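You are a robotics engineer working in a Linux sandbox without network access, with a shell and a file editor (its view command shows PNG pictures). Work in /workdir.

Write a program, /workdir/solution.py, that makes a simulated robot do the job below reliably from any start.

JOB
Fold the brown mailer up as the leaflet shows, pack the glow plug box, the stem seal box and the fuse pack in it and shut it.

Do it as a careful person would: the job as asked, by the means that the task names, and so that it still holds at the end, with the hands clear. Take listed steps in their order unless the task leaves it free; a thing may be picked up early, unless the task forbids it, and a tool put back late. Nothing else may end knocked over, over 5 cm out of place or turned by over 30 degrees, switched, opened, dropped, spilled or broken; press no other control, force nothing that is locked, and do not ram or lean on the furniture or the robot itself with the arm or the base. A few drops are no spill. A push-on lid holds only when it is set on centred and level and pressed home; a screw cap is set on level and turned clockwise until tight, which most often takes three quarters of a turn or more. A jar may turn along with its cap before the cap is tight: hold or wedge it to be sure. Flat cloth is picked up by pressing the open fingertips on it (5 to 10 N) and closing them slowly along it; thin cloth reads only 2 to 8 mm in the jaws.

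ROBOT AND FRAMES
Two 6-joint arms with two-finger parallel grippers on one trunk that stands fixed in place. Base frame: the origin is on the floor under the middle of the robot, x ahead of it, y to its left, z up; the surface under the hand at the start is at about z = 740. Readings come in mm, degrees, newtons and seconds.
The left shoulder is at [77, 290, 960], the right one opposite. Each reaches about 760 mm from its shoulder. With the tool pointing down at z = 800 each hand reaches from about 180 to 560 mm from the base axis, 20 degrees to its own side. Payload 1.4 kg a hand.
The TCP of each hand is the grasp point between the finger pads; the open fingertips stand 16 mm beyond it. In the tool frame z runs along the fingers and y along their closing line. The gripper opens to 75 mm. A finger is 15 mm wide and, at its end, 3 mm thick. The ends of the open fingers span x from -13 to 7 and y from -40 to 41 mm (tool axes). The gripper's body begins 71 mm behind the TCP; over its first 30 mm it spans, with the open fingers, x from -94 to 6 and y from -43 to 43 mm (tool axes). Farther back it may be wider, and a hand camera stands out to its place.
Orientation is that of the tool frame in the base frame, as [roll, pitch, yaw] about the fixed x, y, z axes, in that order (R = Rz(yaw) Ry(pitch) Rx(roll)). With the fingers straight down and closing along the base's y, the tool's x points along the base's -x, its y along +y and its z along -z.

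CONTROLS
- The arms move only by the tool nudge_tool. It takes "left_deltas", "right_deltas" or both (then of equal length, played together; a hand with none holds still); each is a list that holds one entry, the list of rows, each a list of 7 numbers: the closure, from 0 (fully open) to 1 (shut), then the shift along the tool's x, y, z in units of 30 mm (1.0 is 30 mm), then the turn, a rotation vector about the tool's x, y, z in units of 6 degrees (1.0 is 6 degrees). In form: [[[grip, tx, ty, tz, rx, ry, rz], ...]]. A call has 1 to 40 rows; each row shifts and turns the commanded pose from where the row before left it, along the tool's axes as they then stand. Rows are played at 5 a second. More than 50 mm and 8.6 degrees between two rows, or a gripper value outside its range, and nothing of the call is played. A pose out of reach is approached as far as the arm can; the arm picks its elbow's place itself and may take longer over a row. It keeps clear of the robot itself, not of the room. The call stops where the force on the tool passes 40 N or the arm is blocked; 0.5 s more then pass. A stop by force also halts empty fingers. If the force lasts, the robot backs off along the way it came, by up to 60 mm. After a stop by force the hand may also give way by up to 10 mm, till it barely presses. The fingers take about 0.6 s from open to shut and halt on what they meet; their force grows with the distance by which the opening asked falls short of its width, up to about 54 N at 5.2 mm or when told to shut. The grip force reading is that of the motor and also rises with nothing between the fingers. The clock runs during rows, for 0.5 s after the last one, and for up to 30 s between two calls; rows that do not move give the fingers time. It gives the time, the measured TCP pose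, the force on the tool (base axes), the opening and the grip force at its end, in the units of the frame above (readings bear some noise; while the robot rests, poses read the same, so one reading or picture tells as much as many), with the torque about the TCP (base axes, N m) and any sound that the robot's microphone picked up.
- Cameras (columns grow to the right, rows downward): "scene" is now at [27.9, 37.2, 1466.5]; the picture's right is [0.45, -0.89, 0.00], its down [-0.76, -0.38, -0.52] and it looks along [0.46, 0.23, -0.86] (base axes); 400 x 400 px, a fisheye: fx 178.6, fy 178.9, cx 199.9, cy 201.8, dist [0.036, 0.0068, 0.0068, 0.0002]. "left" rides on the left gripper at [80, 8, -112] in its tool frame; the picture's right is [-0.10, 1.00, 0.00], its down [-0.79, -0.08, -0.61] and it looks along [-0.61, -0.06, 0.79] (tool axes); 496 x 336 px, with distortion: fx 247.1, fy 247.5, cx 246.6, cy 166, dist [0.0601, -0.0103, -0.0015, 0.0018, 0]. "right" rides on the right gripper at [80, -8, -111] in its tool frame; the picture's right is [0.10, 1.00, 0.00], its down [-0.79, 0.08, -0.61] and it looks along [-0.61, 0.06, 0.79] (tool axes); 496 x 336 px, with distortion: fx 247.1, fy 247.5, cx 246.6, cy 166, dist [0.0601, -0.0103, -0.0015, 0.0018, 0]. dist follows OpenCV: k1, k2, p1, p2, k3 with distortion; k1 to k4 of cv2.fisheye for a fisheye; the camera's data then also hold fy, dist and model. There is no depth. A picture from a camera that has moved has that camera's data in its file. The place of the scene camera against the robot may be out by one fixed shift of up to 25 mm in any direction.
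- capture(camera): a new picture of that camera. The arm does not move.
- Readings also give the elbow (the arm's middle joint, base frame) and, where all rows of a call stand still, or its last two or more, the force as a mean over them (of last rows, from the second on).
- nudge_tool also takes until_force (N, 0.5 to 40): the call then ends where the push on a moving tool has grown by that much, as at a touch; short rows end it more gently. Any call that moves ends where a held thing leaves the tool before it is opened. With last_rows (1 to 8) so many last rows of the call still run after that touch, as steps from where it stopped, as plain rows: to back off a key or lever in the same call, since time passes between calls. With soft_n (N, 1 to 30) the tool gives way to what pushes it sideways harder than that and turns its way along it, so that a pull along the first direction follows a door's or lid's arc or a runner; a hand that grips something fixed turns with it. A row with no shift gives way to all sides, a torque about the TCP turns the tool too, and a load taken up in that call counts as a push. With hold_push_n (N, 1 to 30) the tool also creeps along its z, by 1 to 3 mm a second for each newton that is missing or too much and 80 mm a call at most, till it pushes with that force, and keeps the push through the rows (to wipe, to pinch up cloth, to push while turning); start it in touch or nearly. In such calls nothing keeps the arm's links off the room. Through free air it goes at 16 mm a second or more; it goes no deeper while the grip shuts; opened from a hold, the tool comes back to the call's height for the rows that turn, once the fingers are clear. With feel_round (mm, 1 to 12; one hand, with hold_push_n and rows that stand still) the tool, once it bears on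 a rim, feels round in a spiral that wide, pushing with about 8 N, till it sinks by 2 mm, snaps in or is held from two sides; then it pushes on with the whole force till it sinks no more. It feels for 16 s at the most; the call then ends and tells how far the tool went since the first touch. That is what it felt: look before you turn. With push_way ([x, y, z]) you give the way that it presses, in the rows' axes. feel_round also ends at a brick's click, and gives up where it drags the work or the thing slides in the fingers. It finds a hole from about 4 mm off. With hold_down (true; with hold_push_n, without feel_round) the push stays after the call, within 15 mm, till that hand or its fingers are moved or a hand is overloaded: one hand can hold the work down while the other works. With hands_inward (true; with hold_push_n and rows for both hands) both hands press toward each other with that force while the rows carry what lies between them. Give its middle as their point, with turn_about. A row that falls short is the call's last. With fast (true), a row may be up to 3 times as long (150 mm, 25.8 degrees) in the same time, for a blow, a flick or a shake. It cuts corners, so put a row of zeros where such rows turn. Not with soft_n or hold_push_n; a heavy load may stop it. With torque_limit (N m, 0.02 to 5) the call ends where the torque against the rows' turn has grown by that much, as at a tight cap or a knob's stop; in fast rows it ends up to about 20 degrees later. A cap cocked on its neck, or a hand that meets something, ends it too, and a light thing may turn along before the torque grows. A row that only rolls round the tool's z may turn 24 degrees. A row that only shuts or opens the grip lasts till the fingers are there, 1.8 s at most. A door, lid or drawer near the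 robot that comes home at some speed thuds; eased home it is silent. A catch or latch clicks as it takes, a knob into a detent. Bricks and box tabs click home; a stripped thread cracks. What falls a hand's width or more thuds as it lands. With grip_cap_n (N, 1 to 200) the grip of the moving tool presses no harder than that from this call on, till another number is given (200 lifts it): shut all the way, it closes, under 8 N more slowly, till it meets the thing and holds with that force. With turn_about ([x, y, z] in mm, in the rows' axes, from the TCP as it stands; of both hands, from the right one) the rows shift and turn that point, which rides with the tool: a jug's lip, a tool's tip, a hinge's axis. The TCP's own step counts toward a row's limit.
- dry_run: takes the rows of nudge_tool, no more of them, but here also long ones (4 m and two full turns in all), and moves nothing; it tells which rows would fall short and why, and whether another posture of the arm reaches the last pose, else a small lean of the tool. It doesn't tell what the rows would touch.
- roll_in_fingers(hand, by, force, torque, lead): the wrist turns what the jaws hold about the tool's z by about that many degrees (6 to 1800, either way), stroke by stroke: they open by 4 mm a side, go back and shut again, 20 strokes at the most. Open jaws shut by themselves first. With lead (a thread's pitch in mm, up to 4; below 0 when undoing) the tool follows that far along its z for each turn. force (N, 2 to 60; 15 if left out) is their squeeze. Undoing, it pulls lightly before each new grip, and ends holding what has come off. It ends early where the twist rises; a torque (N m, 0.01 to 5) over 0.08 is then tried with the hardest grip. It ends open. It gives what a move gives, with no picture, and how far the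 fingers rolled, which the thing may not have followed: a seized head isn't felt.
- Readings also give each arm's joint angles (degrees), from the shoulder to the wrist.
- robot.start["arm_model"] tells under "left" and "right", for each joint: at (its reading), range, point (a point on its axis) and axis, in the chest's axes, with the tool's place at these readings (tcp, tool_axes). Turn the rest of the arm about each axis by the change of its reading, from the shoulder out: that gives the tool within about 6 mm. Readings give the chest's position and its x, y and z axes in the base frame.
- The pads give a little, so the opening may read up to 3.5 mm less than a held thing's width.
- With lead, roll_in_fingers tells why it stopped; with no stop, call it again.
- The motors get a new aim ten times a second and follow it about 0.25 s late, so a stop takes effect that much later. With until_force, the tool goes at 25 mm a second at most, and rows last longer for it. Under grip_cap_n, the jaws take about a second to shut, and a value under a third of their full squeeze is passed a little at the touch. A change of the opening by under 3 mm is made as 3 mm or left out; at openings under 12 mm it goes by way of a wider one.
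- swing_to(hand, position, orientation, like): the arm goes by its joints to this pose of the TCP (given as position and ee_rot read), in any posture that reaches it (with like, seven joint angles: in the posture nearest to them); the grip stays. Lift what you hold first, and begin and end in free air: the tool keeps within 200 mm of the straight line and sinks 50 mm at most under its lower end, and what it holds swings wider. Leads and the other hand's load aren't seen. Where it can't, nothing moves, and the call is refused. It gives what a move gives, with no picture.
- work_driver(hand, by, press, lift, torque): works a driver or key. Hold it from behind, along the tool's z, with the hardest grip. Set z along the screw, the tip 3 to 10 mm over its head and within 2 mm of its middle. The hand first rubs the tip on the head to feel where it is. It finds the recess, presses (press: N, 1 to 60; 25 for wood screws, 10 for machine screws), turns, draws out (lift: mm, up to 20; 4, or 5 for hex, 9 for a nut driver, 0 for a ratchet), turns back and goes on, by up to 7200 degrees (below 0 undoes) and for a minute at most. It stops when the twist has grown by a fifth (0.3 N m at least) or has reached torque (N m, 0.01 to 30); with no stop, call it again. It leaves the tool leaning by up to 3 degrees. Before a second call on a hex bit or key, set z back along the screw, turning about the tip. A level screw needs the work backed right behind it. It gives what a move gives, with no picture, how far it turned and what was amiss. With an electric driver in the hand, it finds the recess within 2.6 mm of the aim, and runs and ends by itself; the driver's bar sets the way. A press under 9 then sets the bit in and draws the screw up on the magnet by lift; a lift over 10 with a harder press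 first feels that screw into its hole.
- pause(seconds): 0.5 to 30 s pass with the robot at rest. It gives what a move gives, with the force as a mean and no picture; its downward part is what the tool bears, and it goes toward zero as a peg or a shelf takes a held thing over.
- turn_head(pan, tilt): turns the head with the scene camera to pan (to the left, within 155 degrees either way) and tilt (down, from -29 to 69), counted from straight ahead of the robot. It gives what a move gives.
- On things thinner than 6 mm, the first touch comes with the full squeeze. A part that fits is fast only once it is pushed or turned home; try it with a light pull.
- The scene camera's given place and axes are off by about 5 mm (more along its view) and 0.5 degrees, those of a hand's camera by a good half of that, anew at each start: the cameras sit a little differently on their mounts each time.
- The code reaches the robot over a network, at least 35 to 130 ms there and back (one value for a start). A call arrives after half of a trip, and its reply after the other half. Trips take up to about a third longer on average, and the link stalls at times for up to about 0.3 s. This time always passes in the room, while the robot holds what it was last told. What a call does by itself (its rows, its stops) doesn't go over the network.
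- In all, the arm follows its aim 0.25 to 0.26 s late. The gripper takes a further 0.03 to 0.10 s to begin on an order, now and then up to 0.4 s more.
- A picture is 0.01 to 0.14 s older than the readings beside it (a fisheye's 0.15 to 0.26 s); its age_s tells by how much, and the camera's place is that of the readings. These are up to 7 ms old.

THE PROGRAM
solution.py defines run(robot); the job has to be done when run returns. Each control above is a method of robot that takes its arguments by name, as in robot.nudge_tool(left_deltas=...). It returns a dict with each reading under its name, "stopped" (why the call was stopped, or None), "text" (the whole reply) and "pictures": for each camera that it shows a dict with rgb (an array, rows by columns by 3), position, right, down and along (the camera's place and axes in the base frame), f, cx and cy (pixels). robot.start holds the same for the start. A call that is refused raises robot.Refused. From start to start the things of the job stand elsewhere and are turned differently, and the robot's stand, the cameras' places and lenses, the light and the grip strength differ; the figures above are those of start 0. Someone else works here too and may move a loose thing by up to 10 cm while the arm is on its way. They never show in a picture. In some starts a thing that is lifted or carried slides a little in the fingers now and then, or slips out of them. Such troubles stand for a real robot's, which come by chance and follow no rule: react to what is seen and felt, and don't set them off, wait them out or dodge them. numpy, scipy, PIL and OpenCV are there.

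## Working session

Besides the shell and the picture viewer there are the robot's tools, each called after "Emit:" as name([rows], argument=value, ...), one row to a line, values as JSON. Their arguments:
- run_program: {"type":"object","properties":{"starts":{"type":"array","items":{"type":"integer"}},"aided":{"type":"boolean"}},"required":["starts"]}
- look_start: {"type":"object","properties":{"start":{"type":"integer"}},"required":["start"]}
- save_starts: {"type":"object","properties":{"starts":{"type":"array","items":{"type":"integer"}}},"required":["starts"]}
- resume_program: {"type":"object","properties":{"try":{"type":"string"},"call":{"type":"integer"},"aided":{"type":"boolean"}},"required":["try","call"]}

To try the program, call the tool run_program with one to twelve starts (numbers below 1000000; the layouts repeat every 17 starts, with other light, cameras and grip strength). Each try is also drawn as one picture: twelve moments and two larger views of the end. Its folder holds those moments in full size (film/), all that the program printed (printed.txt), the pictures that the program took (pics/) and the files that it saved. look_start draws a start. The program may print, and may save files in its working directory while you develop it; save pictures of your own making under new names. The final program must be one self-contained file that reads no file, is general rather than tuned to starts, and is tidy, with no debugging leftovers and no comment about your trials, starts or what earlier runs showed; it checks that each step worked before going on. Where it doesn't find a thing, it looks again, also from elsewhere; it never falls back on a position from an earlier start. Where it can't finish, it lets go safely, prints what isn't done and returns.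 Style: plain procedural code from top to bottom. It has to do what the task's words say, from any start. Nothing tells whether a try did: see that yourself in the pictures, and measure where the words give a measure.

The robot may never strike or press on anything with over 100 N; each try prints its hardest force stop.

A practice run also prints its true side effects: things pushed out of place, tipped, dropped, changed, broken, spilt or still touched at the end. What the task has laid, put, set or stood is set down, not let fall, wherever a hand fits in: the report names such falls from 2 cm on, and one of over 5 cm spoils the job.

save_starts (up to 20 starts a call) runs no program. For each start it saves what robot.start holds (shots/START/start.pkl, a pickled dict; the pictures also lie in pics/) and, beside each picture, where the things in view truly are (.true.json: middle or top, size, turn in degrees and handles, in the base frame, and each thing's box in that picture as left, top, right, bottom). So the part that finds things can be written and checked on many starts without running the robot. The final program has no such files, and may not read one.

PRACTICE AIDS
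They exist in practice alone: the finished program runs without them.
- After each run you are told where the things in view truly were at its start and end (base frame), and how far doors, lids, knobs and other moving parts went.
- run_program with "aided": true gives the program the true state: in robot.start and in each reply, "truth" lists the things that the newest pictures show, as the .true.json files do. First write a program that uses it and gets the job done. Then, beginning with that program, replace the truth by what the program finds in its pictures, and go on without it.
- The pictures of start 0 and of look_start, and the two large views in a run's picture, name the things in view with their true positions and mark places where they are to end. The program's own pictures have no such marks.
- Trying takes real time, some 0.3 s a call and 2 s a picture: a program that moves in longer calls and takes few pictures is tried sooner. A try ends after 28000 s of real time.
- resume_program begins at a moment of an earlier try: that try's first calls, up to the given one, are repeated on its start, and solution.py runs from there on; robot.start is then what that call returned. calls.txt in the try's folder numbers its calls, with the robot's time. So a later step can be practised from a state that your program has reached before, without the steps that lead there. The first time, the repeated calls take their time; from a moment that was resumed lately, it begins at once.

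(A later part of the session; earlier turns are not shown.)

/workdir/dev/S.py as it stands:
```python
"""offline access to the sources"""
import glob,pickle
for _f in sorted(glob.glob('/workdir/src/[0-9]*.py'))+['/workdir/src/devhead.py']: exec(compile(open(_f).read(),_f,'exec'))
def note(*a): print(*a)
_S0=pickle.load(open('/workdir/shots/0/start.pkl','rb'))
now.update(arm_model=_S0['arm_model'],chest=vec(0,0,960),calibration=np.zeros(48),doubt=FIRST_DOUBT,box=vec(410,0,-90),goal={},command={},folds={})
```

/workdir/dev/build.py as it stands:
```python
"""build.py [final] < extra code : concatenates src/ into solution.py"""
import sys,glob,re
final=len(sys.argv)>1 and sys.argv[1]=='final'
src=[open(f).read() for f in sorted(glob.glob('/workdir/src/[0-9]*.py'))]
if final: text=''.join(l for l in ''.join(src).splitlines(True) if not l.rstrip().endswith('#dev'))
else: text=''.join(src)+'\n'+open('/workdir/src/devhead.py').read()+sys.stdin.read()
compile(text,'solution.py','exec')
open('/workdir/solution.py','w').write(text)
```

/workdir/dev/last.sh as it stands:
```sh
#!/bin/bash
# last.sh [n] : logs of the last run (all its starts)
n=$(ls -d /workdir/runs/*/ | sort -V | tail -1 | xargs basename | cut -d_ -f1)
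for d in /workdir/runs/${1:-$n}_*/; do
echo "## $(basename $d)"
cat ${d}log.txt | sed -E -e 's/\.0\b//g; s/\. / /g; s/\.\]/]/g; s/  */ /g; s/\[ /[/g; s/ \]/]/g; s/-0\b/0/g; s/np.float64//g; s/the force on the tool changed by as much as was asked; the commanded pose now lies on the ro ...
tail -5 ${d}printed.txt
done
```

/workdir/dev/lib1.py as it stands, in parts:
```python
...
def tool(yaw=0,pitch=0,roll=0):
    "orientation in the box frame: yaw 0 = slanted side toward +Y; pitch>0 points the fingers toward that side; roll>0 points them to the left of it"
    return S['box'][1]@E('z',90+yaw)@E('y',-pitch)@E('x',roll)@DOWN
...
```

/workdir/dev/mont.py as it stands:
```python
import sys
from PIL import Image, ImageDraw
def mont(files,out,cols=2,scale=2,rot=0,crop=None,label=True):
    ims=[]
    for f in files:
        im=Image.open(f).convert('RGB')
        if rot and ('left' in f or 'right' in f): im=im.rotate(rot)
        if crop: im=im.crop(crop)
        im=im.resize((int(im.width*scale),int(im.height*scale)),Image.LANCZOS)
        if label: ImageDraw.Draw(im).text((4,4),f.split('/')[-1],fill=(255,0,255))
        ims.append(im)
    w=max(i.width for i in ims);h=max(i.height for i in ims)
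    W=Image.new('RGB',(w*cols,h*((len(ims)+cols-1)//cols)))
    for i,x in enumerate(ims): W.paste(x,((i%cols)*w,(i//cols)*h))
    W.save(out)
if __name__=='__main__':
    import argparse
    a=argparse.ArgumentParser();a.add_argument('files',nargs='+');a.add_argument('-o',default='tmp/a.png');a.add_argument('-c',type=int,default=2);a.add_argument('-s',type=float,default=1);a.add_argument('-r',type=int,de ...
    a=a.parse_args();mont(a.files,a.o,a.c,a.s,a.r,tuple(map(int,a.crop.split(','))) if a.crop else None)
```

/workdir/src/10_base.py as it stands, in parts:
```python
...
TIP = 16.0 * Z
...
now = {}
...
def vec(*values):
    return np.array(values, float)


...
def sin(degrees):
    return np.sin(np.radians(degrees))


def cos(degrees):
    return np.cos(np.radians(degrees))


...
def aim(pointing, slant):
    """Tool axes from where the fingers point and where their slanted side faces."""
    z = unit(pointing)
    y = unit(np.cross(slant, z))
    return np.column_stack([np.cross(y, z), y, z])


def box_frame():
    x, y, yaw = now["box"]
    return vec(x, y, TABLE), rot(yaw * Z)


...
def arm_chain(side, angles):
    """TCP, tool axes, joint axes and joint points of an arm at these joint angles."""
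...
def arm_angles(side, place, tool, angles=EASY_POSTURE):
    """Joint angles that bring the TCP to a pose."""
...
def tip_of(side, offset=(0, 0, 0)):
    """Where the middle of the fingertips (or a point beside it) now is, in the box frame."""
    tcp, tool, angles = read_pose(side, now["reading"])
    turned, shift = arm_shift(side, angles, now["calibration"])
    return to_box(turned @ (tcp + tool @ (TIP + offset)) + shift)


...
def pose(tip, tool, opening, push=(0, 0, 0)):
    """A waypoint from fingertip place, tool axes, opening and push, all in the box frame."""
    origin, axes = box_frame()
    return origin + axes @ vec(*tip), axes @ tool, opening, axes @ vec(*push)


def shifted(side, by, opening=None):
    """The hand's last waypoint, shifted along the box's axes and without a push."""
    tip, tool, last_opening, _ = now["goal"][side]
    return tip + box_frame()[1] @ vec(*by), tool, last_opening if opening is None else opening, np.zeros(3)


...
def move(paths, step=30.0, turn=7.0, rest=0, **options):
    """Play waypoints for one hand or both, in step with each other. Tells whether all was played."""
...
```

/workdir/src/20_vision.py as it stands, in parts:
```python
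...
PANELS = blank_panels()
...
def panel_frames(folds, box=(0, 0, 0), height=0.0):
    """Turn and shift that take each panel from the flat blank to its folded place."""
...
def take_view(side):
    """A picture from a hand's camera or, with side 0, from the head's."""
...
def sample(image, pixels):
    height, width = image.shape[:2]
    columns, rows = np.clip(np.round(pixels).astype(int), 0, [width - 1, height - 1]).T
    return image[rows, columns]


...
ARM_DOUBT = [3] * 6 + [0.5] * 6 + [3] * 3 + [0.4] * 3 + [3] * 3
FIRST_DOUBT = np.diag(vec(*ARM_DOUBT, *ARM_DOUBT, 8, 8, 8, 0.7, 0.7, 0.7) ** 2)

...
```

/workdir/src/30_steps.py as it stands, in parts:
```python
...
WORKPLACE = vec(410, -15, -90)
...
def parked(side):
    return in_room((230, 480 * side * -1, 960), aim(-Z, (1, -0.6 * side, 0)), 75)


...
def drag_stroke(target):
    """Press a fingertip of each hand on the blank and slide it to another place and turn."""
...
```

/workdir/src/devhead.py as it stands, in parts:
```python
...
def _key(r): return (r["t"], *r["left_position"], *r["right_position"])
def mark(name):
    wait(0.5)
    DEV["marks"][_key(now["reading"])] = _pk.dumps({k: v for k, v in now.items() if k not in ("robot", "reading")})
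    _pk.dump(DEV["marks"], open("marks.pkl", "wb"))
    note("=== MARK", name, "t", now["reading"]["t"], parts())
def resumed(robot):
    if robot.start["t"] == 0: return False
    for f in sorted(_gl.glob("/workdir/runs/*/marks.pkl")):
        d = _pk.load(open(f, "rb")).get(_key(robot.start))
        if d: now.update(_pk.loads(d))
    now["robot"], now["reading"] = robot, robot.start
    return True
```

Emit:
run_program(starts=[0,8], aided=true)

```text
start 0: the program ran to its end; ended at 76 s after 44 calls; force stops 0; side effects: none; picture: runs/025_start0/film.png
truly, at the start (base frame, mm): brown mailer middle [425.0, 25.0, 741.0], turned -102.0 degrees; glow plug box middle [462.0, 378.0, 748.0], turned -87.0 degrees; brown mailer inside top [428.0, 24.0, 743.0], turned -102.0 degrees; stem seal box middle [365.0, -343.0, 748.0], turned 170.0 degrees; fuse pack middle [514.0, -360.0, 748.0], turned 35.0 degrees; brown mailer right inner wall middle [380.0, -190.0, 741.0], turned to 0.0 degrees (shut 90.0, open 0.0); brown mailer right wall top middle [388.0, -151.0, 741.0], turned to 0.0 degrees (shut 90.0, open 0.0); brown mailer left front ear middle [356.0, 170.0, 741.0], turned to -0.0 degrees (shut 90.0, open 0.0); brown mailer front wall middle [329.0, 45.0, 741.0], turned to 0.0 degrees (shut 90.0, open 0.0); brown mailer right outer wall middle [396.0, -112.0, 741.0], turned to 0.0 degrees (shut 90.0, open 0.0); brown mailer right front ear middle [304.0, -80.0, 741.0], turned to -0.0 degrees (shut 90.0, open 0.0); brown mailer left outer wall middle [453.0, 162.0, 741.0], turned to 0.0 degrees (shut 90.0, open 0.0); brown mailer right back ear middle [493.0, -120.0, 741.0], turned to 0.0 degrees (shut 90.0, open 0.0); brown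 mailer left wall top middle [461.0, 201.0, 741.0], turned to 0.0 degrees (shut 90.0, open 0.0); brown mailer left inner wall middle [469.0, 239.0, 741.0], turned to 0.0 degrees (shut 90.0, open 0.0); brown mailer left back ear middle [545.0, 130.0, 741.0], turned to 0.0 degrees (shut 90.0, open 0.0)
truly, at the end (base frame, mm): brown mailer middle [417.0, -22.0, 741.0], turned -92.0 degrees; glow plug box middle [462.0, 378.0, 748.0], turned -87.0 degrees; brown mailer inside top [421.0, -22.0, 743.0], turned -92.0 degrees; stem seal box middle [365.0, -343.0, 748.0], turned 170.0 degrees; fuse pack middle [514.0, -360.0, 748.0], turned 35.0 degrees; brown mailer right inner wall middle [408.0, -241.0, 742.0], turned to 0.0 degrees (shut 90.0, open 0.0); brown mailer right wall top middle [410.0, -202.0, 742.0], turned to 0.0 degrees (shut 90.0, open 0.0); brown mailer right front ear middle [315.0, -146.0, 742.0], turned to 0.0 degrees (shut 90.0, open 0.0); brown mailer left inner wall middle [425.0, 197.0, 742.0], turned to 0.0 degrees (shut 90.0, open 0.0); brown mailer right outer wall middle [411.0, -162.0, 741.0], turned to -0.0 degrees (shut 90.0, open 0.0); brown mailer left wall top middle [424.0, 158.0, 742.0], turned to 0.1 degrees (shut 90.0, open 0.0)
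truly, parts that move: brown mailer right inner wall turns from 90 (shut) to 0 (open) degrees: 0 at the start, 0 to 0 on the way, 0 at the end; brown mailer right wall top turns from 90 (shut) to 0 (open) degrees: 0 at the start, 0 to 0 on the way, 0 at the end; brown mailer left front ear turns from 90 (shut) to 0 (open) degrees: -0 at the start, -0 to -0 on the way, 0 at the end; brown mailer front wall turns from 90 (shut) to 0 (open) degrees: 0 at the start, 0 to 0 on the way, 0 at the end; brown mailer right outer wall turns from 90 (shut) to 0 (open) degrees: 0 at the start, 0 to 0 on the way, -0 at the end; brown mailer right front ear turns from 90 (shut) to 0 (open) degrees: -0 at the start, -0 to -0 on the way, 0 at the end; brown mailer left outer wall turns from 90 (shut) to 0 (open) degrees: 0 at the start, 0 to 0 on the way, -0 at the end; brown mailer right back ear turns from 90 (shut) to 0 (open) degrees: 0 at the start, 0 to 0 on the way, 0 at the end

start 8: the program ran to its end; ended at 76 s after 44 calls; force stops 0; side effects: none; picture: runs/025_start8/film.png
truly, at the start (base frame, mm): brown mailer middle [378.0, 36.0, 741.0], turned -103.0 degrees; glow plug box middle [445.0, 345.0, 748.0], turned -122.0 degrees; brown mailer inside top [382.0, 36.0, 743.0], turned -103.0 degrees; stem seal box middle [462.0, -306.0, 748.0], turned 48.0 degrees; fuse pack middle [590.0, -376.0, 748.0], turned -101.0 degrees; brown mailer front wall middle [283.0, 59.0, 741.0], turned to 0.0 degrees (shut 90.0, open 0.0); brown mailer left front ear middle [313.0, 183.0, 741.0], turned to -0.0 degrees (shut 90.0, open 0.0); brown mailer right front ear middle [255.0, -66.0, 741.0], turned to -0.0 degrees (shut 90.0, open 0.0); brown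 mailer left outer wall middle [410.0, 173.0, 741.0], turned to 0.0 degrees (shut 90.0, open 0.0); brown mailer left wall top middle [419.0, 212.0, 741.0], turned to 0.0 degrees (shut 90.0, open 0.0); brown mailer right outer wall middle [346.0, -100.0, 741.0], turned to 0.0 degrees (shut 90.0, open 0.0); brown mailer back wall middle [474.0, 14.0, 741.0], turned to -0.0 degrees (shut 90.0, open 0.0); brown mailer left inner wall middle [428.0, 250.0, 741.0], turned to 0.0 degrees (shut 90.0, open 0.0); brown mailer right wall top middle [337.0, -139.0, 741.0], turned to 0.0 degrees (shut 90.0, open 0.0); brown mailer left back ear middle [501.0, 139.0, 741.0], turned to 0.0 degrees (shut 90.0, open 0.0); brown mailer right back ear middle [443.0, -110.0, 741.0], turned to 0.0 degrees (shut 90.0, open 0.0)
truly, at the end (base frame, mm): brown mailer middle [431.0, -10.0, 742.0], turned -93.0 degrees; glow plug box middle [445.0, 345.0, 748.0], turned -122.0 degrees; brown mailer inside top [435.0, -10.0, 743.0], turned -93.0 degrees; stem seal box middle [466.0, -310.0, 748.0], turned 41.0 degrees; fuse pack middle [590.0, -376.0, 748.0], turned -101.0 degrees; brown mailer right inner wall middle [421.0, -228.0, 742.0], turned to 0.1 degrees (shut 90.0, open 0.0); brown mailer right wall top middle [423.0, -189.0, 742.0], turned to 0.1 degrees (shut 90.0, open 0.0); brown mailer right front ear middle [329.0, -132.0, 742.0], turned to 0.0 degrees (shut 90.0, open 0.0); brown mailer left inner wall middle [442.0, 209.0, 742.0], turned to 0.0 degrees (shut 90.0, open 0.0); brown mailer right outer wall middle [425.0, -149.0, 741.0], turned to -0.0 degrees (shut 90.0, open 0.0)
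truly, parts that move: brown mailer front wall turns from 90 (shut) to 0 (open) degrees: 0 at the start, 0 to 0 on the way, 0 at the end; brown mailer left front ear turns from 90 (shut) to 0 (open) degrees: -0 at the start, -0 to -0 on the way, 0 at the end; brown mailer right front ear turns from 90 (shut) to 0 (open) degrees: -0 at the start, -0 to -0 on the way, 0 at the end; brown mailer left outer wall turns from 90 (shut) to 0 (open) degrees: 0 at the start, 0 to 0 on the way, 0 at the end; brown mailer left wall top turns from 90 (shut) to 0 (open) degrees: 0 at the start, 0 to 0 on the way, 0 at the end; brown mailer right outer wall turns from 90 (shut) to 0 (open) degrees: 0 at the start, 0 to 0 on the way, -0 at the end; brown mailer back wall turns from 90 (shut) to 0 (open) degrees: -0 at the start, -0 to -0 on the way, -0 at the end; brown mailer left inner wall turns from 90 (shut) to 0 (open) degrees: 0 at the start, 0 to 0 on the way, 0 at the end
```

```bash
cd /workdir && dev/last.sh
```

```text
## 025_start0
4 begin l[-496 -180 219] e[-1 0 -1] F[1 -1 0] o75 r[466 -181 219] e[1 -1 -1] F[2 1 2] o75 | box(425,25,-102) 
measured [422.1 41.6 -101.7] {} 200 of 363
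8 drag_stroke l[-122 -18 14] e[-2 -5 1] F[0 -1 -2] o0 r[122 11 15] e[3 -1 2] F[-1 1 -1] o0 | box(425,25,-102) 
10 drag_stroke l[-122 -17 0] e[-3 -4 -3] F[1 3 -5] o0 r[125 11 0] e[6 -1 -3] F[0 0 -4] o0 | box(425,25,-102) 
12 drag_stroke l[-56 -41 1] e[1 -5 -2] F[3 -3 -5] o0 r[178 36 -1] e[6 0 -4] F[6 -1 -6] o0 | box(417,-22,-92) 
17 drag_stroke l[-390 -276 220] e[0 1 0] F[-3 2 1] o75 r[549 -81 219] e[-1 1 -1] F[1 3 1] o75 | box(417,-22,-92) 
measured [415 -4.6 -92.2] {} 216 of 387
20 survey l[-220 -96 121] e[2 -2 1] F[1 3 0] o75 | box(417,-22,-92) 
23 survey l[-196 58 81] e[1 1 1] F[-1 -1 -1] o75 | box(417,-22,-92) 
26 survey l[-161 117 127] e[-2 -2 -3] F[0 1 1] o75 | box(417,-22,-92) 
30 survey l[-177 10 100] e[-2 2 0] F[-1 0 -2] o75 | box(417,-22,-92) 
32 survey l[-131 -93 101] e[0 -3 1] F[1 -3 1] o75 | box(417,-22,-92) 
35 survey l[-99 -119 71] e[2 0 1] F[2 3 0] o75 | box(417,-22,-92) 
38 survey l[-22 -64 91] e[0 2 1] F[-1 -1 -1] o75 | box(417,-22,-92) 
42 survey l[-25 10 71] e[0 -4 1] F[2 3 -1] o75 | box(417,-22,-92) 
45 survey l[-478 -199 219] e[-1 4 -1] F[-1 2 0] o75 | box(417,-22,-92) 
48 survey r[217 -78 121] e[-1 -2 1] F[-2 4 1] o75 | box(417,-22,-92) 
50 survey r[181 73 81] e[-2 1 1] F[-2 5 0] o75 | box(417,-22,-92) 
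53 survey r[142 129 127] e[1 -2 -3] F[1 -1 0] o75 | box(417,-22,-92) 
58 survey r[166 23 100] e[1 2 0] F[0 0 0] o75 | box(417,-22,-92) 
60 survey r[128 -83 100] e[-1 -2 0] F[-3 -3 2] o75 | box(417,-22,-92) 
63 survey r[99 -112 71] e[-1 0 1] F[-2 3 0] o75 | box(417,-22,-92) 
66 survey r[18 -63 91] e[0 1 1] F[-2 1 0] o75 | box(417,-22,-92) 
70 survey r[16 12 71] e[1 -3 1] F[-3 3 -1] o75 | box(417,-22,-92) 
73 survey r[482 -162 218] e[0 4 -2] F[1 1 2] o75 | box(417,-22,-92) 
calibrated 5677 7846 2 [0.9 0.6 0.8 0.2 0.7 0.7 -2.2 1.5] [412.3 -19.4 -92.3]
=== MARK ready t 76.2 box(417,-22,-92) 
## 025_start8
4 begin l[-496 -178 220] e[-1 2 0] F[-3 2 1] o75 r[465 -182 220] e[0 -2 0] F[-2 -2 -2] o75 | box(378,36,-103) 
measured [357.5 48.6 -103.6] {} 210 of 362
8 drag_stroke l[-122 -19 15] e[-3 -5 2] F[-1 -1 -1] o0 r[125 9 15] e[6 -5 2] F[1 -1 -2] o0 | box(378,36,-103) 
9 drag_stroke l[-124 -19 1] e[-5 -4 -2] F[0 -1 -4] o0 r[125 10 2] e[6 -4 -1] F[-3 3 -7] o0 | box(378,36,-103) 
13 drag_stroke l[-57 36 2] e[6 12 -1] F[2 4 -2] o0 r[167 116 1] e[5 8 -2] F[1 5 -6] o0 | box(432,-10,-93) 
17 drag_stroke l[-391 -227 220] e[-1 -2 0] F[2 -1 0] o75 r[545 2 221] e[1 2 1] F[2 3 1] o75 | box(431,-10,-93) 
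measured [410.3 2.1 -93.1] {} 217 of 400
20 survey l[-211 -96 123] e[2 -4 3] F[2 3 0] o75 | box(431,-10,-93) 
23 survey l[-190 61 81] e[1 2 1] F[2 6 1] o75 | box(431,-10,-93) 
26 survey l[-157 118 125] e[-2 -3 -5] F[-1 -4 1] o75 | box(431,-10,-93) 
31 survey l[-171 11 100] e[-2 1 0] F[-1 -1 -1] o75 | box(431,-10,-93) 
32 survey l[-124 -94 101] e[-1 -7 1] F[0 -2 2] o75 | box(431,-10,-93) 
35 survey l[-92 -115 69] e[0 1 -1] F[2 3 -1] o75 | box(431,-10,-93) 
38 survey l[-15 -59 91] e[0 2 1] F[2 3 1] o75 | box(431,-10,-93) 
42 survey l[-19 16 71] e[0 -3 1] F[2 4 -1] o75 | box(431,-10,-93) 
45 survey l[-470 -202 218] e[-3 5 -2] F[-2 2 1] o75 | box(431,-10,-93) 
48 survey r[226 -70 121] e[0 -2 1] F[-1 2 -1] o75 | box(431,-10,-93) 
51 survey r[187 81 81] e[-1 0 1] F[1 -1 -1] o75 | box(431,-10,-93) 
53 survey r[146 136 126] e[2 -2 -4] F[1 -3 -1] o75 | box(431,-10,-93) 
58 survey r[173 31 99] e[2 2 -1] F[0 -1 0] o75 | box(431,-10,-93) 
60 survey r[137 -74 100] e[0 -1 0] F[-1 -3 2] o75 | box(431,-10,-93) 
63 survey r[106 -104 71] e[-2 0 1] F[-2 3 0] o75 | box(431,-10,-93) 
66 survey r[24 -58 91] e[-1 1 1] F[-3 3 1] o75 | box(431,-10,-93) 
69 survey r[22 18 71] e[1 -2 1] F[0 1 -2] o75 | box(431,-10,-93) 
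72 survey r[490 -149 217] e[-1 4 -3] F[2 3 1] o75 | box(431,-10,-93) 
calibrated 5651 7910 2 [0.1 0.5 1 0 2.1 1.9 -1.1 0] [425.8 -11.6 -93.9]
=== MARK ready t 76 box(431,-10,-93) 
```

```bash
cd /workdir && sed -i 's/\*ARM_DOUBT, 8, 8, 8, 0.7/*ARM_DOUBT, 15, 15, 15, 0.7/' src/20_vision.py && cat > dev/chk.py <<'E'
from S import *
now['box']=WORKPLACE.copy()
LIM=np.array([[-148,173],[-88,118],[2,175],[-88,88],[2,178],[-118,118.]])
def cloud(o,side=1):
    P=[];lab=[]
    for z in np.r_[16:-60:-4,-60]:
        xs=np.interp(-z,[-16,0,20,45,60],[-7,-16,-35,-62,-94]);t=np.interp(-z,[-16,0,30,60],[2.5,5,12,24])
        for s in(-1,1):
            for x in np.linspace(xs,6,max(3,int((6-xs)/6))):
                for y in (0,t): P.append((x,s*(o/2+y),z));lab.append((0 if z>-15 else 1)+(0 if s<0 else 10))
    for x in np.linspace(-94,6,11):
        for y in np.linspace(-43,43,9):
            for z in(-60,-75,-90): P.append((x,y,z));lab.append(2)
    for z in np.linspace(-90,-260,14):
        for a in range(0,360,30): P.append((-43.6+33*cos(a),33*sin(a),z));lab.append(3)
    for d in np.ndindex(3,3,3): P.append(vec(88,-8*side,-118)+(vec(*d)-1)*16);lab.append(4)
    for x in range(0,80,10): P.append((x,-8*side,-128));lab.append(4)
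    return np.array(P)-TIP,np.array(lab)
SD={}
for n,(_,_,_,ol) in PANELS.items():
    m=np.zeros((1000,1000),np.uint8);cv2.fillPoly(m,[np.int32(np.round(np.array(ol)+500))],1);SD[n]=cv2.distanceTransform(1-m,cv2.DIST_L2,5)
LABEL={0:'tip-',10:'tip+',1:'fin-',11:'fin+',2:'body',3:'wrist',4:'cam'}
def check(side,tip,tool,o,folds=None,skip=()):
    p,T,_,_=pose(tip,tool,o);q=arm_angles(side,p-T@TIP,T);c=arm_chain(side,q)
    mg=np.minimum(q-LIM[:,0],LIM[:,1]-q);m=mg.min() if np.linalg.norm(c[0]-p+T@TIP)<2 else -99
    P,lab=cloud(o,side);P=P@tool.T+tip;far=(lab%10>0)
    out=dict(m=round(m),j=int(mg.argmin()),z=round(P[far,2].min()),zt=round(P[~far,2].min()),x=round((P@box_frame()[1].T)[:,0].min()+now['box'][0]),P=P)
    if folds is not None:
        hits=[]
        for n,(R,t) in panel_frames(folds).items():
            Q=(P-t)@R;d=np.hypot(sample(SD[n],Q[:,:2]+500),np.maximum(np.abs(Q[:,2]-1.5)-1.5,0))
            if n in skip: d=np.where(far,d,99)
            i=d.argmin();hits.append((round(float(d[i])),n if isinstance(n,str) else n[0]+'-+'[n[1]>0],LABEL[lab[i]]))
        out['hits']=sorted(hits)[:2]
    return out
def show(tag,*a,**k):
    o=check(*a,**k);print(tag,{k:v for k,v in o.items() if k!='P'});return o
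def gap(a,b): return round(cKDTree(a['P']).query(b['P'])[0].min())
E
cat > dev/t.py <<'E'
from chk import *
for wall,sy in (('back',1),('front',-1)):
  print(wall)
  for th in (0,20,40,60,80,100,120,135,150):
    row=[]
    for phi in (0,15,30,45):
      ok=[]
      for be in range(-10,80,10):
        f={wall:th,(wall+' ear',1):phi};R,t=panel_frames(f)[wall+' ear',1]
        er,eh=R@X,R@(sy*Y);tip=R@vec(130,sy*105,1.5)+t
        o=check(1,tip,aim(-cos(be)*er-sin(be)*eh,sy*eh),4)
        if o['m']>=4 and o['z']>=8 and o['x']>190: ok.append(be)
      row.append(f"{phi}:{ok[0]}..{ok[-1]}" if ok else f"{phi}:--")
    print('  ',th,*row)
E
cd dev; python3 t.py
```

```text
back
   0 0:-- 15:-- 30:-10..0 45:-10..0
   20 0:-- 15:-- 30:-10..20 45:-10..20
   40 0:-- 15:20..20 30:10..30 45:0..40
   60 0:-- 15:30..50 30:20..60 45:10..60
   80 0:30..70 15:30..70 30:30..70 45:30..70
   100 0:30..70 15:40..70 30:40..70 45:40..70
   120 0:30..70 15:40..70 30:50..70 45:60..70
   135 0:40..70 15:50..70 30:70..70 45:--
   150 0:-- 15:-- 30:-- 45:--
front
   0 0:-- 15:-- 30:-10..0 45:-10..0
   20 0:-- 15:-- 30:10..10 45:-10..20
   40 0:-- 15:-- 30:20..40 45:10..40
   60 0:50..50 15:40..70 30:30..70 45:20..70
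   80 0:40..70 15:40..70 30:30..70 45:30..70
   100 0:40..70 15:40..70 30:50..70 45:60..70
   120 0:50..70 15:60..70 30:-- 45:--
   135 0:60..60 15:-- 30:-- 45:--
   150 0:-- 15:-- 30:-- 45:--
```

```bash
cd /workdir/dev && cat > t.py <<'E'
from chk import *
for wall,sy in (('back',1),('front',-1)):
  print(wall)
  for th,phi,be in ((0,40,0),(25,35,5),(50,22,25),(75,5,40),(100,0,45),(120,0,45),(135,0,45),(135,0,55),(145,0,45)):
        f={wall:th,(wall+' ear',1):phi,'back':88 if sy<0 else th};R,t=panel_frames(f)[wall+' ear',1]
        er,eh=R@X,R@(sy*Y);tip=R@vec(122,sy*110,1.5)+t
        T=aim(-cos(be)*er-sin(be)*eh,sy*eh)
        p,TT,_,_=pose(tip,T,4)
        show(f'{th} {phi} {be} {arm_angles(1,p-TT@TIP,TT).round()}',1,tip,T,4,f,skip=[(wall+' ear',1),wall])
E
python3 t.py
```

```text
back
0 40 0 [ 3. 70. 57. 49. 40.  5.] {'m': 38, 'j': 4, 'z': 28, 'zt': 12, 'x': 416, 'hits': [(0, 'back ear+', 'fin-'), (28, 'wing+', 'tip-')]}
25 35 5 [ 3. 55. 86. 19. 36. -3.] {'m': 34, 'j': 4, 'z': 41, 'zt': 28, 'x': 387, 'hits': [(0, 'back ear+', 'fin+'), (27, 'wing+', 'tip-')]}
50 22 25 [  3.  58.  74.  44.  33. -40.] {'m': 31, 'j': 4, 'z': 32, 'zt': 38, 'x': 419, 'hits': [(0, 'back ear+', 'fin-'), (0, 'wing+', 'fin-')]}
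75 5 40 [  7.  52.  77.  52.  40. -72.] {'m': 36, 'j': 3, 'z': 43, 'zt': 43, 'x': 447, 'hits': [(0, 'wing+', 'fin-'), (5, 'back ear+', 'fin-')]}
100 0 45 [ 10.  33. 111.  17.  47. -77.] {'m': 41, 'j': 5, 'z': 58, 'zt': 44, 'x': 391, 'hits': [(0, 'wing+', 'body'), (6, 'back ear+', 'fin-')]}
120 0 45 [ 12.  26. 136. -22.  52. -77.] {'m': 39, 'j': 2, 'z': 48, 'zt': 38, 'x': 304, 'hits': [(0, 'wing+', 'body'), (6, 'back ear+', 'fin-')]}
135 0 45 [ 14.  33. 149. -55.  55. -78.] {'m': 26, 'j': 2, 'z': 37, 'zt': 30, 'x': 249, 'hits': [(0, 'wing+', 'body'), (6, 'back ear+', 'fin+')]}
135 0 55 [ 20.  30. 150. -52.  70. -75.] {'m': 25, 'j': 2, 'z': 44, 'zt': 30, 'x': 233, 'hits': [(0, 'lid', 'body'), (0, 'wing+', 'body')]}
145 0 45 [ 15.  45. 154. -80.  58. -80.] {'m': 8, 'j': 3, 'z': 22, 'zt': 23, 'x': 221, 'hits': [(0, 'wing+', 'body'), (6, 'back ear+', 'fin-')]}
front
0 40 0 [  6.  35. 134.   4.  40.   9.] {'m': 38, 'j': 4, 'z': 28, 'zt': 12, 'x': 196, 'hits': [(0, 'front ear+', 'fin-'), (29, 'inner+', 'body')]}
25 35 5 [  3.  45. 118.  30.  35.  12.] {'m': 33, 'j': 4, 'z': 8, 'zt': 28, 'x': 225, 'hits': [(0, 'front ear+', 'fin+'), (5, 'inner+', 'body')]}
50 22 25 [ -1.  40. 130.  11.  33.  44.] {'m': 31, 'j': 4, 'z': 4, 'zt': 37, 'x': 232, 'hits': [(0, 'front ear+', 'fin-'), (1, 'inner+', 'body')]}
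75 5 40 [ -1.  33. 138.   0.  40.  81.] {'m': 37, 'j': 2, 'z': 18, 'zt': 43, 'x': 273, 'hits': [(1, 'front ear+', 'fin-'), (25, 'inner+', 'body')]}
100 0 45 [  1.  38. 121.  30.  45.  91.] {'m': 27, 'j': 5, 'z': 29, 'zt': 44, 'x': 312, 'hits': [(4, 'front ear+', 'fin-'), (26, 'inner+', 'body')]}
120 0 45 [ 0. 53. 99. 58. 45. 91.] {'m': 27, 'j': 5, 'z': 11, 'zt': 37, 'x': 329, 'hits': [(4, 'front ear+', 'fin-'), (8, 'inner+', 'body')]}
135 0 45 [ 0. 65. 82. 78. 45. 90.] {'m': 10, 'j': 3, 'z': -4, 'zt': 29, 'x': 343, 'hits': [(0, 'inner+', 'body'), (0, 'wing+', 'cam')]}
135 0 55 [ 3. 66. 75. 83. 53. 93.] {'m': 5, 'j': 3, 'z': 11, 'zt': 30, 'x': 358, 'hits': [(0, 'wing+', 'cam'), (7, 'front ear+', 'fin+')]}
145 0 45 [ 0. 75. 69. 91. 45. 90.] {'m': -3, 'j': 3, 'z': -13, 'zt': 22, 'x': 353, 'hits': [(0, 'inner+', 'fin+'), (4, 'front ear+', 'fin-')]}
```

```bash
cd /workdir/dev && sed -i 's/(vec(\*d)-1)\*16)/rot(-38*Y)@((vec(*d)-1)*[21,21,12]))/' chk.py && cat > t.py <<'E'
from chk import *
for box in ((410,-15,-90),(390,-15,-105)):
 now['box']=vec(*box);print(box)
 for be in (25,):
  for th,phi in ((0,40),(0,50),(25,35),(50,22),(75,5),(90,0),(110,-15),(130,-25),(140,-30)):
        wall='back';sy=1
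        f={wall:th,(wall+' ear',1):phi};R,t=panel_frames(f)[wall+' ear',1]
        er,eh=R@X,R@(sy*Y);tip=R@vec(132,sy*112,1.5)+t
        T=aim(-cos(be)*er-sin(be)*eh,sy*eh)
        p,TT,_,_=pose(tip,T,4)
        show(f'{th} {phi} {be} {arm_angles(1,p-TT@TIP,TT).round()}',1,tip,T,4,f,skip=[(wall+' ear',1),wall])
E
python3 t.py; cd ..; ls runs/025_start0/film; python3 dev/mont.py runs/023_start8/film/*  -c 4 -s 0.5 -o tmp/a.png
```

```text
(410, -15, -90)
0 40 25 [  5.  99.   3. 108.  43. -20.] {'m': -99, 'j': 3, 'z': 8, 'zt': 17, 'x': 476, 'hits': [(8, 'back ear+', 'fin+'), (18, 'wing+', 'body')]}
0 50 25 [  7.  97.   2. 106.  51. -11.] {'m': -99, 'j': 3, 'z': 21, 'zt': 21, 'x': 476, 'hits': [(8, 'back ear+', 'fin-'), (25, 'wing+', 'body')]}
25 35 25 [  4.  82.  25.  82.  41. -25.] {'m': 6, 'j': 3, 'z': 51, 'zt': 35, 'x': 423, 'hits': [(8, 'back ear+', 'fin-'), (16, 'wing+', 'body')]}
50 22 25 [  2.  57.  74.  46.  33. -42.] {'m': 31, 'j': 4, 'z': 34, 'zt': 42, 'x': 408, 'hits': [(7, 'wing+', 'fin-'), (8, 'back ear+', 'fin-')]}
75 5 25 [  1.  53.  84.  46.  25. -76.] {'m': 23, 'j': 4, 'z': 3, 'zt': 45, 'x': 441, 'hits': [(4, 'wing+', 'fin-'), (8, 'back ear+', 'fin-')]}
90 0 25 [  1.  47.  96.  36.  25. -88.] {'m': 23, 'j': 4, 'z': 6, 'zt': 47, 'x': 428, 'hits': [(3, 'wing+', 'fin+'), (8, 'back ear+', 'fin-')]}
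110 -15 25 [   2.   45.   97.   44.   29. -119.] {'m': -1, 'j': 5, 'z': 19, 'zt': 45, 'x': 390, 'hits': [(5, 'wing+', 'fin+'), (8, 'back ear+', 'fin-')]}
130 -25 25 [   4.   37.  111.   28.   35. -131.] {'m': -13, 'j': 5, 'z': 49, 'zt': 43, 'x': 354, 'hits': [(8, 'back ear+', 'fin+'), (9, 'wing+', 'fin+')]}
140 -30 25 [   5.   33.  120.   18.   39. -136.] {'m': -18, 'j': 5, 'z': 56, 'zt': 41, 'x': 338, 'hits': [(8, 'back ear+', 'fin-'), (12, 'wing+', 'fin+')]}
(390, -15, -105)
0 40 25 [-0. 79. 44. 79. 39. -8.] {'m': 9, 'j': 3, 'z': 8, 'zt': 17, 'x': 384, 'hits': [(8, 'back ear+', 'fin+'), (18, 'wing+', 'body')]}
0 50 25 [ 2. 77. 43. 78. 47.  1.] {'m': 10, 'j': 3, 'z': 21, 'zt': 21, 'x': 389, 'hits': [(8, 'back ear+', 'fin-'), (25, 'wing+', 'body')]}
25 35 25 [ 0. 50. 90. 36. 41. -8.] {'m': 39, 'j': 4, 'z': 51, 'zt': 35, 'x': 337, 'hits': [(8, 'back ear+', 'fin-'), (16, 'wing+', 'body')]}
50 22 25 [ -0.  37. 114.   8.  35. -20.] {'m': 33, 'j': 4, 'z': 34, 'zt': 42, 'x': 316, 'hits': [(7, 'wing+', 'fin-'), (8, 'back ear+', 'fin-')]}
75 5 25 [ -1.  34. 124.  -1.  28. -47.] {'m': 26, 'j': 4, 'z': 3, 'zt': 45, 'x': 346, 'hits': [(4, 'wing+', 'fin-'), (8, 'back ear+', 'fin-')]}
90 0 25 [ -0.  30. 133. -11.  29. -58.] {'m': 27, 'j': 4, 'z': 6, 'zt': 47, 'x': 323, 'hits': [(3, 'wing+', 'fin+'), (8, 'back ear+', 'fin-')]}
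110 -15 25 [  2.  27. 133.  -1.  31. -88.] {'m': 29, 'j': 4, 'z': 19, 'zt': 45, 'x': 320, 'hits': [(5, 'wing+', 'fin+'), (8, 'back ear+', 'fin-')]}
130 -25 25 [   6.   22.  142.  -10.   39. -103.] {'m': 15, 'j': 5, 'z': 49, 'zt': 43, 'x': 284, 'hits': [(8, 'back ear+', 'fin+'), (9, 'wing+', 'fin+')]}
140 -30 25 [   9.   20.  147.  -17.   45. -109.] {'m': 9, 'j': 5, 'z': 56, 'zt': 41, 'x': 262, 'hits': [(8, 'back ear+', 'fin-'), (12, 'wing+', 'fin+')]}
00_0s.png
01_4s.png
02_17s.png
03_17s.png
04_17s.png
05_23s.png
06_38s.png
07_45s.png
08_50s.png
09_58s.png
10_73s.png
11_76s.png
```

View /workdir/runs/025_start0/film.png

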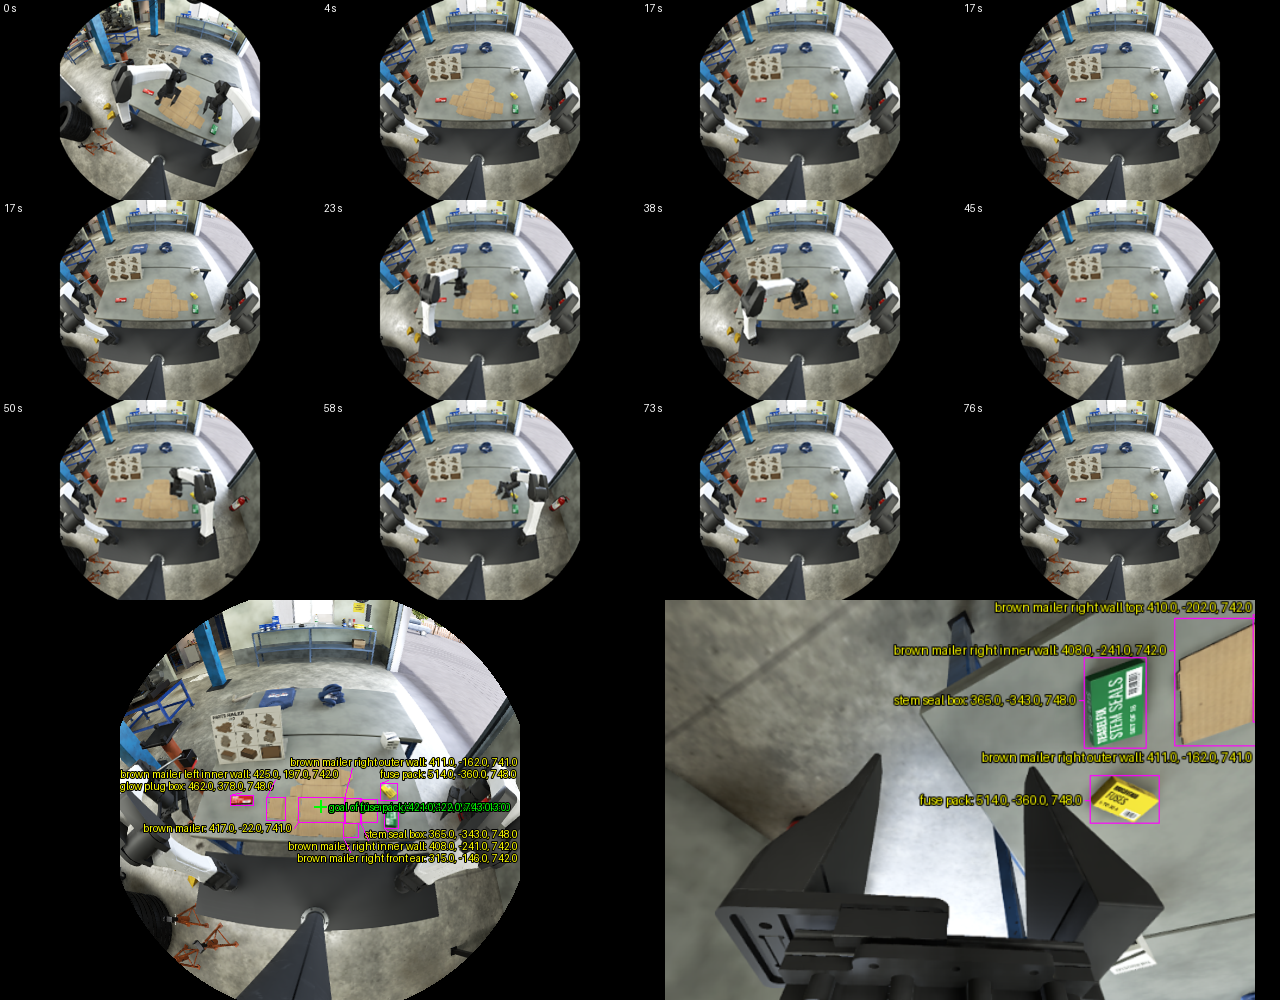

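```bash
cd /workdir && cat > src/40_walls.py <<'E'


# ---------------------------------------------------------------- front and back wall

def finger(point, toward, tool, opening, push=(0, 0, 0)):
    """A waypoint that puts one finger's tip at a point: the finger that lies toward a direction."""
    across = tool[:, 1] * np.sign(tool[:, 1] @ toward)
    return pose(point - across * opening / 2, tool, opening, push)


def leaning(side, lean, slant=Y):
    """Tool axes for fingers that point down and by so many degrees inward from their own side."""
    return aim((-side * sin(lean), 0, -cos(lean)), slant)


def peel(side, crease, edge, y, holder):
    """Lift a flat flap by friction on its edge and slip a finger under it. The other hand holds the blank."""
    out, length, opening = side * X, edge - crease, 30
    tool = leaning(side, 10)
    start = side * edge * X + y * Y
    move({side: finger(start + 7 * out + 45 * Z, out, tool, opening), -side: pose(holder[0] + 45 * Z, holder[1], 0)})
    move({side: finger(start + 7 * out + 5 * Z, out, tool, opening), -side: pose(holder[0] + 8 * Z, holder[1], 0)},
         step=15, rest=1)
    move({side: [finger(start + 7 * out, out, tool, opening, -5 * Z)],
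          -side: [pose(holder[0] + 3 * Z, holder[1], 0, 2 * out - 14 * Z)]}, step=3, rest=1)
    offset = np.sign(tool[:, 1] @ out) * opening / 2 * Y
    start[2] = tip_of(side, offset)[2]
    move({side: finger(start, out, tool, opening, -6 * out)}, step=4, rest=1)
    touch = tip_of(side, offset)
    note("table", start[2].round(1), "touch", touch - start)  #dev
    hinge = vec(touch[0], y, start[2]) - length * out
    path = []
    for angle, lean, depth, press in [(0, 10, 0, 5), (4, 10, 0, 5), (8, 10, 0, 5), (13, 12, 0, 5), (19, 16, 0, 4),
                                      (26, 22, 1, 4), (33, 31, 3, 3), (39, 41, 8, 1), (42, 48, 16, 0)]:
        tool, along = leaning(side, lean), out * cos(angle) + Z * sin(angle)
        lift = Z * cos(angle) - out * sin(angle)
        path.append(finger(hinge + length * along + depth * tool[:, 2], out, tool, opening, lift - press * along))
    move({side: path}, step=4, turn=4)


def ear_grip(side, wall, wall_angle, ear_angle, skew, opening, radius=32, outside=0.0):
    """A waypoint with the fingers astride an ear, for these angles of the wall and the ear."""
    way = 1 if wall == "back" else -1
    axes, shift = panel_frames({wall: wall_angle, (wall + " ear", side): ear_angle})[wall + " ear", side]
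    tool = aim(axes @ (-side * cos(skew), -way * sin(skew), 0), axes @ Y)
    return pose(axes @ (side * (99.8 + radius), way * 112, 1.5 - outside) + shift, tool, opening)
E
python3 dev/build.py <<'E'
def run(robot):
    resumed(robot)
    drag_stroke(vec(365,-10,-103))
    mark('near')
    peel(1,99.8,157,97,(vec(-10,97,0),leaning(-1,20)))
    take_view(1)
    move({1:ear_grip(1,'back',0,45,22,24,outside=-9)},step=6,turn=5)
    move({1:[ear_grip(1,'back',0,45,22,12,outside=-3),ear_grip(1,'back',0,45,22,0)]},rest=4)
    move({-1:[shifted(-1,(0,0,0)),shifted(-1,(-30,0,60)),parked(-1)]})
    take_view(0)
    mark('pinched')
    for th,phi in ((12,42),(25,35),(50,22),(75,5),(90,0),(110,-15),(130,-25)):
        move({1:ear_grip(1,'back',th,phi,22,0)},step=10,turn=5,rest=1)
        note(th,phi)
    take_view(0)
E
grep -n "" runs/025_start0/calls.txt | tail -3
```

```text
42:42 69.6 s capture
43:43 72.7 s nudge_tool
44:44 76.2 s pause
```

Emit:
resume_program(try="025_start0", call=44, aided=true)

```text
start 0: the program crashed; ended at 76 s after 0 calls; force stops 0; side effects: none; picture: runs/026_start0/film.png
truly, at the start (base frame, mm): brown mailer middle [425.0, 25.0, 741.0], turned -102.0 degrees; glow plug box middle [462.0, 378.0, 748.0], turned -87.0 degrees; brown mailer inside top [428.0, 24.0, 743.0], turned -102.0 degrees; stem seal box middle [365.0, -343.0, 748.0], turned 170.0 degrees; fuse pack middle [514.0, -360.0, 748.0], turned 35.0 degrees; brown mailer right inner wall middle [380.0, -190.0, 741.0], turned to 0.0 degrees (shut 90.0, open 0.0); brown mailer right wall top middle [388.0, -151.0, 741.0], turned to 0.0 degrees (shut 90.0, open 0.0); brown mailer left front ear middle [356.0, 170.0, 741.0], turned to -0.0 degrees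 (shut 90.0, open 0.0); brown mailer front wall middle [329.0, 45.0, 741.0], turned to 0.0 degrees (shut 90.0, open 0.0); brown mailer right outer wall middle [396.0, -112.0, 741.0], turned to 0.0 degrees (shut 90.0, open 0.0); brown mailer right front ear middle [304.0, -80.0, 741.0], turned to -0.0 degrees (shut 90.0, open 0.0); brown mailer left outer wall middle [453.0, 162.0, 741.0], turned to 0.0 degrees (shut 90.0, open 0.0); brown mailer right back ear middle [493.0, -120.0, 741.0], turned to 0.0 degrees (shut 90.0, open 0.0); brown mailer left wall top middle [461.0, 201.0, 741.0], turned to 0.0 degrees (shut 90.0, open 0.0); brown mailer left inner wall middle [469.0, 239.0, 741.0], turned to 0.0 degrees (shut 90.0, open 0.0); brown mailer left back ear middle [545.0, 130.0, 741.0], turned to 0.0 degrees (shut 90.0, open 0.0)
truly, at the end (base frame, mm): brown mailer middle [417.0, -22.0, 741.0], turned -92.0 degrees; glow plug box middle [462.0, 378.0, 748.0], turned -87.0 degrees; brown mailer inside top [421.0, -22.0, 743.0], turned -92.0 degrees; stem seal box middle [365.0, -343.0, 748.0], turned 170.0 degrees; fuse pack middle [514.0, -360.0, 748.0], turned 35.0 degrees; brown mailer right inner wall middle [408.0, -241.0, 742.0], turned to 0.0 degrees (shut 90.0, open 0.0); brown mailer right wall top middle [410.0, -202.0, 742.0], turned to 0.0 degrees (shut 90.0, open 0.0); brown mailer right front ear middle [315.0, -146.0, 742.0], turned to 0.0 degrees (shut 90.0, open 0.0); brown mailer left inner wall middle [425.0, 197.0, 742.0], turned to 0.0 degrees (shut 90.0, open 0.0); brown mailer right outer wall middle [411.0, -162.0, 741.0], turned to -0.0 degrees (shut 90.0, open 0.0); brown mailer left wall top middle [424.0, 158.0, 742.0], turned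 to 0.1 degrees (shut 90.0, open 0.0)
truly, parts that move: brown mailer right inner wall turns from 90 (shut) to 0 (open) degrees: 0 at the start, 0 to 0 on the way, 0 at the end; brown mailer right wall top turns from 90 (shut) to 0 (open) degrees: 0 at the start, 0 to 0 on the way, 0 at the end; brown mailer left front ear turns from 90 (shut) to 0 (open) degrees: -0 at the start, -0 to -0 on the way, 0 at the end; brown mailer front wall turns from 90 (shut) to 0 (open) degrees: 0 at the start, 0 to 0 on the way, 0 at the end; brown mailer right outer wall turns from 90 (shut) to 0 (open) degrees: 0 at the start, 0 to 0 on the way, -0 at the end; brown mailer right front ear turns from 90 (shut) to 0 (open) degrees: -0 at the start, -0 to -0 on the way, 0 at the end; brown mailer left outer wall turns from 90 (shut) to 0 (open) degrees: 0 at the start, 0 to 0 on the way, -0 at the end; brown mailer right back ear turns from 90 (shut) to 0 (open) degrees: 0 at the start, 0 to 0 on the way, 0 at the end
Traceback (most recent call last):
  File "solution.py", line 698, in run
    drag_stroke(vec(365,-10,-103))
    ~~~~~~~~~~~^^^^^^^^^^^^^^^^^^^
  File "solution.py", line 588, in drag_stroke
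    first = now["box"].copy()
            ~~~^^^^^^^
KeyError: 'box'
```

```bash
cd /workdir && dev/last.sh | tail -n +7
```

```text
cat: /workdir/runs/026_start0/log.txt: No such file or directory
```

```bash
cd /workdir && ls runs/025_start0 | head -8; python3 -c "
import pickle;print(pickle.load(open('runs/025_start0/marks.pkl','rb')).keys())"; ls runs/026_start0; tail -3 runs/026_start0/calls.txt; ls runs/023_start8
```

```text
calls.txt
film
film.png
log.txt
marks.pkl
pics
printed.txt
solution.py
dict_keys([(76.2, 230.5, 479.9, 978.0, 230.4, -479.1, 976.5)])
calls.txt
film
film.png
printed.txt
solution.py
42 69.6 s capture
43 72.7 s nudge_tool
44 76.2 s pause
calls.txt
film
film.png
kd.pkl
log.txt
pics
printed.txt
rec.pkl
solution.py
state.pkl
```

```bash
cd /workdir && python3 - <<'E'
s=open('src/devhead.py').read()
a=s.index('def resumed')
s=s[:a]+'''def resumed(robot):
    k = np.array(_key(robot.start))
    M = [(np.abs(np.array(m) - k).sum(), -i, f, m, d) for i, f in enumerate(sorted(_gl.glob("/workdir/runs/*/marks.pkl"))) for m, d in _pk.load(open(f, "rb")).items()]
    best = min(M, key=lambda m: m[:2])
    note("resumed", best[2][14:], round(best[0], 1))
    now.update(_pk.loads(best[4]))
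    now["robot"], now["reading"] = robot, robot.start
'''
open('src/devhead.py','w').write(s)
s=open('solution.py').read()
open('tmp/run.py','w').write(s[s.rindex('def run('):])
E
python3 dev/build.py < tmp/run.py
```

```text
(no output)
```

Emit:
resume_program(try="025_start0", call=44, aided=true)

```text
start 0: the program ran to its end; ended at 125 s after 25 calls; force stops 0; side effects: none; picture: runs/027_start0/film.png
truly, at the start (base frame, mm): brown mailer middle [425.0, 25.0, 741.0], turned -102.0 degrees; glow plug box middle [462.0, 378.0, 748.0], turned -87.0 degrees; brown mailer inside top [428.0, 24.0, 743.0], turned -102.0 degrees; stem seal box middle [365.0, -343.0, 748.0], turned 170.0 degrees; fuse pack middle [514.0, -360.0, 748.0], turned 35.0 degrees; brown mailer right inner wall middle [380.0, -190.0, 741.0], turned to 0.0 degrees (shut 90.0, open 0.0); brown mailer right wall top middle [388.0, -151.0, 741.0], turned to 0.0 degrees (shut 90.0, open 0.0); brown mailer left front ear middle [356.0, 170.0, 741.0], turned to -0.0 degrees (shut 90.0, open 0.0); brown mailer front wall middle [329.0, 45.0, 741.0], turned to 0.0 degrees (shut 90.0, open 0.0); brown mailer right outer wall middle [396.0, -112.0, 741.0], turned to 0.0 degrees (shut 90.0, open 0.0); brown mailer right front ear middle [304.0, -80.0, 741.0], turned to -0.0 degrees (shut 90.0, open 0.0); brown mailer left outer wall middle [453.0, 162.0, 741.0], turned to 0.0 degrees (shut 90.0, open 0.0); brown mailer right back ear middle [493.0, -120.0, 741.0], turned to 0.0 degrees (shut 90.0, open 0.0); brown mailer left wall top middle [461.0, 201.0, 741.0], turned to 0.0 degrees (shut 90.0, open 0.0); brown mailer left inner wall middle [469.0, 239.0,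 741.0], turned to 0.0 degrees (shut 90.0, open 0.0); brown mailer left back ear middle [545.0, 130.0, 741.0], turned to 0.0 degrees (shut 90.0, open 0.0)
truly, at the end (base frame, mm): brown mailer middle [380.0, -14.0, 742.0], turned -97.0 degrees; glow plug box middle [462.0, 378.0, 748.0], turned -87.0 degrees; brown mailer inside top [384.0, -14.0, 743.0], turned -97.0 degrees; stem seal box middle [406.0, -348.0, 748.0], turned 175.0 degrees; brown mailer right outer wall middle [363.0, -153.0, 742.0], turned to -0.0 degrees (shut 90.0, open 0.0); brown mailer right back ear middle [460.0, -153.0, 742.0], turned to 0.0 degrees (shut 90.0, open 0.0); brown mailer right wall top middle [358.0, -192.0, 742.0], turned to 0.1 degrees (shut 90.0, open 0.0); brown mailer right inner wall middle [353.0, -231.0, 742.0], turned to 0.0 degrees (shut 90.0, open 0.0); brown mailer right front ear middle [268.0, -128.0, 742.0], turned to 0.0 degrees (shut 90.0, open 0.0); brown mailer back wall middle [478.0, -26.0, 742.0], turned to -0.0 degrees (shut 90.0, open 0.0); brown mailer right lid wing middle [558.0, -157.0, 742.0], turned to 0.0 degrees (shut 90.0, open 0.0); brown mailer front wall middle [283.0, -1.0, 742.0], turned to 0.0 degrees (shut 90.0, open 0.0); brown mailer lid middle [573.0, -38.0, 742.0], turned to 0.0 degrees (shut 90.0, open 0.0); brown mailer left back ear middle [492.0, 101.0, 742.0], turned to 0.0 degrees (shut 90.0, open 0.0); brown mailer tuck flap middle [665.0, -50.0, 742.0], turned to -0.0 degrees (shut 90.0, open 0.0); brown mailer left outer wall middle [398.0, 125.0, 742.0], turned to -0.0 degrees (shut 90.0, open 0.0)
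truly, parts that move: brown mailer right inner wall turns from 90 (shut) to 0 (open) degrees: 0 at the start, 0 to 0 on the way, 0 at the end; brown mailer right wall top turns from 90 (shut) to 0 (open) degrees: 0 at the start, 0 to 0.1 on the way, 0.1 at the end; brown mailer left front ear turns from 90 (shut) to 0 (open) degrees: -0 at the start, -0 to -0 on the way, 0 at the end; brown mailer front wall turns from 90 (shut) to 0 (open) degrees: 0 at the start, 0 to 0 on the way, 0 at the end; brown mailer right outer wall turns from 90 (shut) to 0 (open) degrees: 0 at the start, 0 to 0 on the way, -0 at the end; brown mailer right front ear turns from 90 (shut) to 0 (open) degrees: -0 at the start, -0 to -0 on the way, 0 at the end; brown mailer left outer wall turns from 90 (shut) to 0 (open) degrees: 0 at the start, 0 to 0 on the way, -0 at the end; brown mailer right back ear turns from 90 (shut) to 0 (open) degrees: 0 at the start, 0 to 0 on the way, 0 at the end
```

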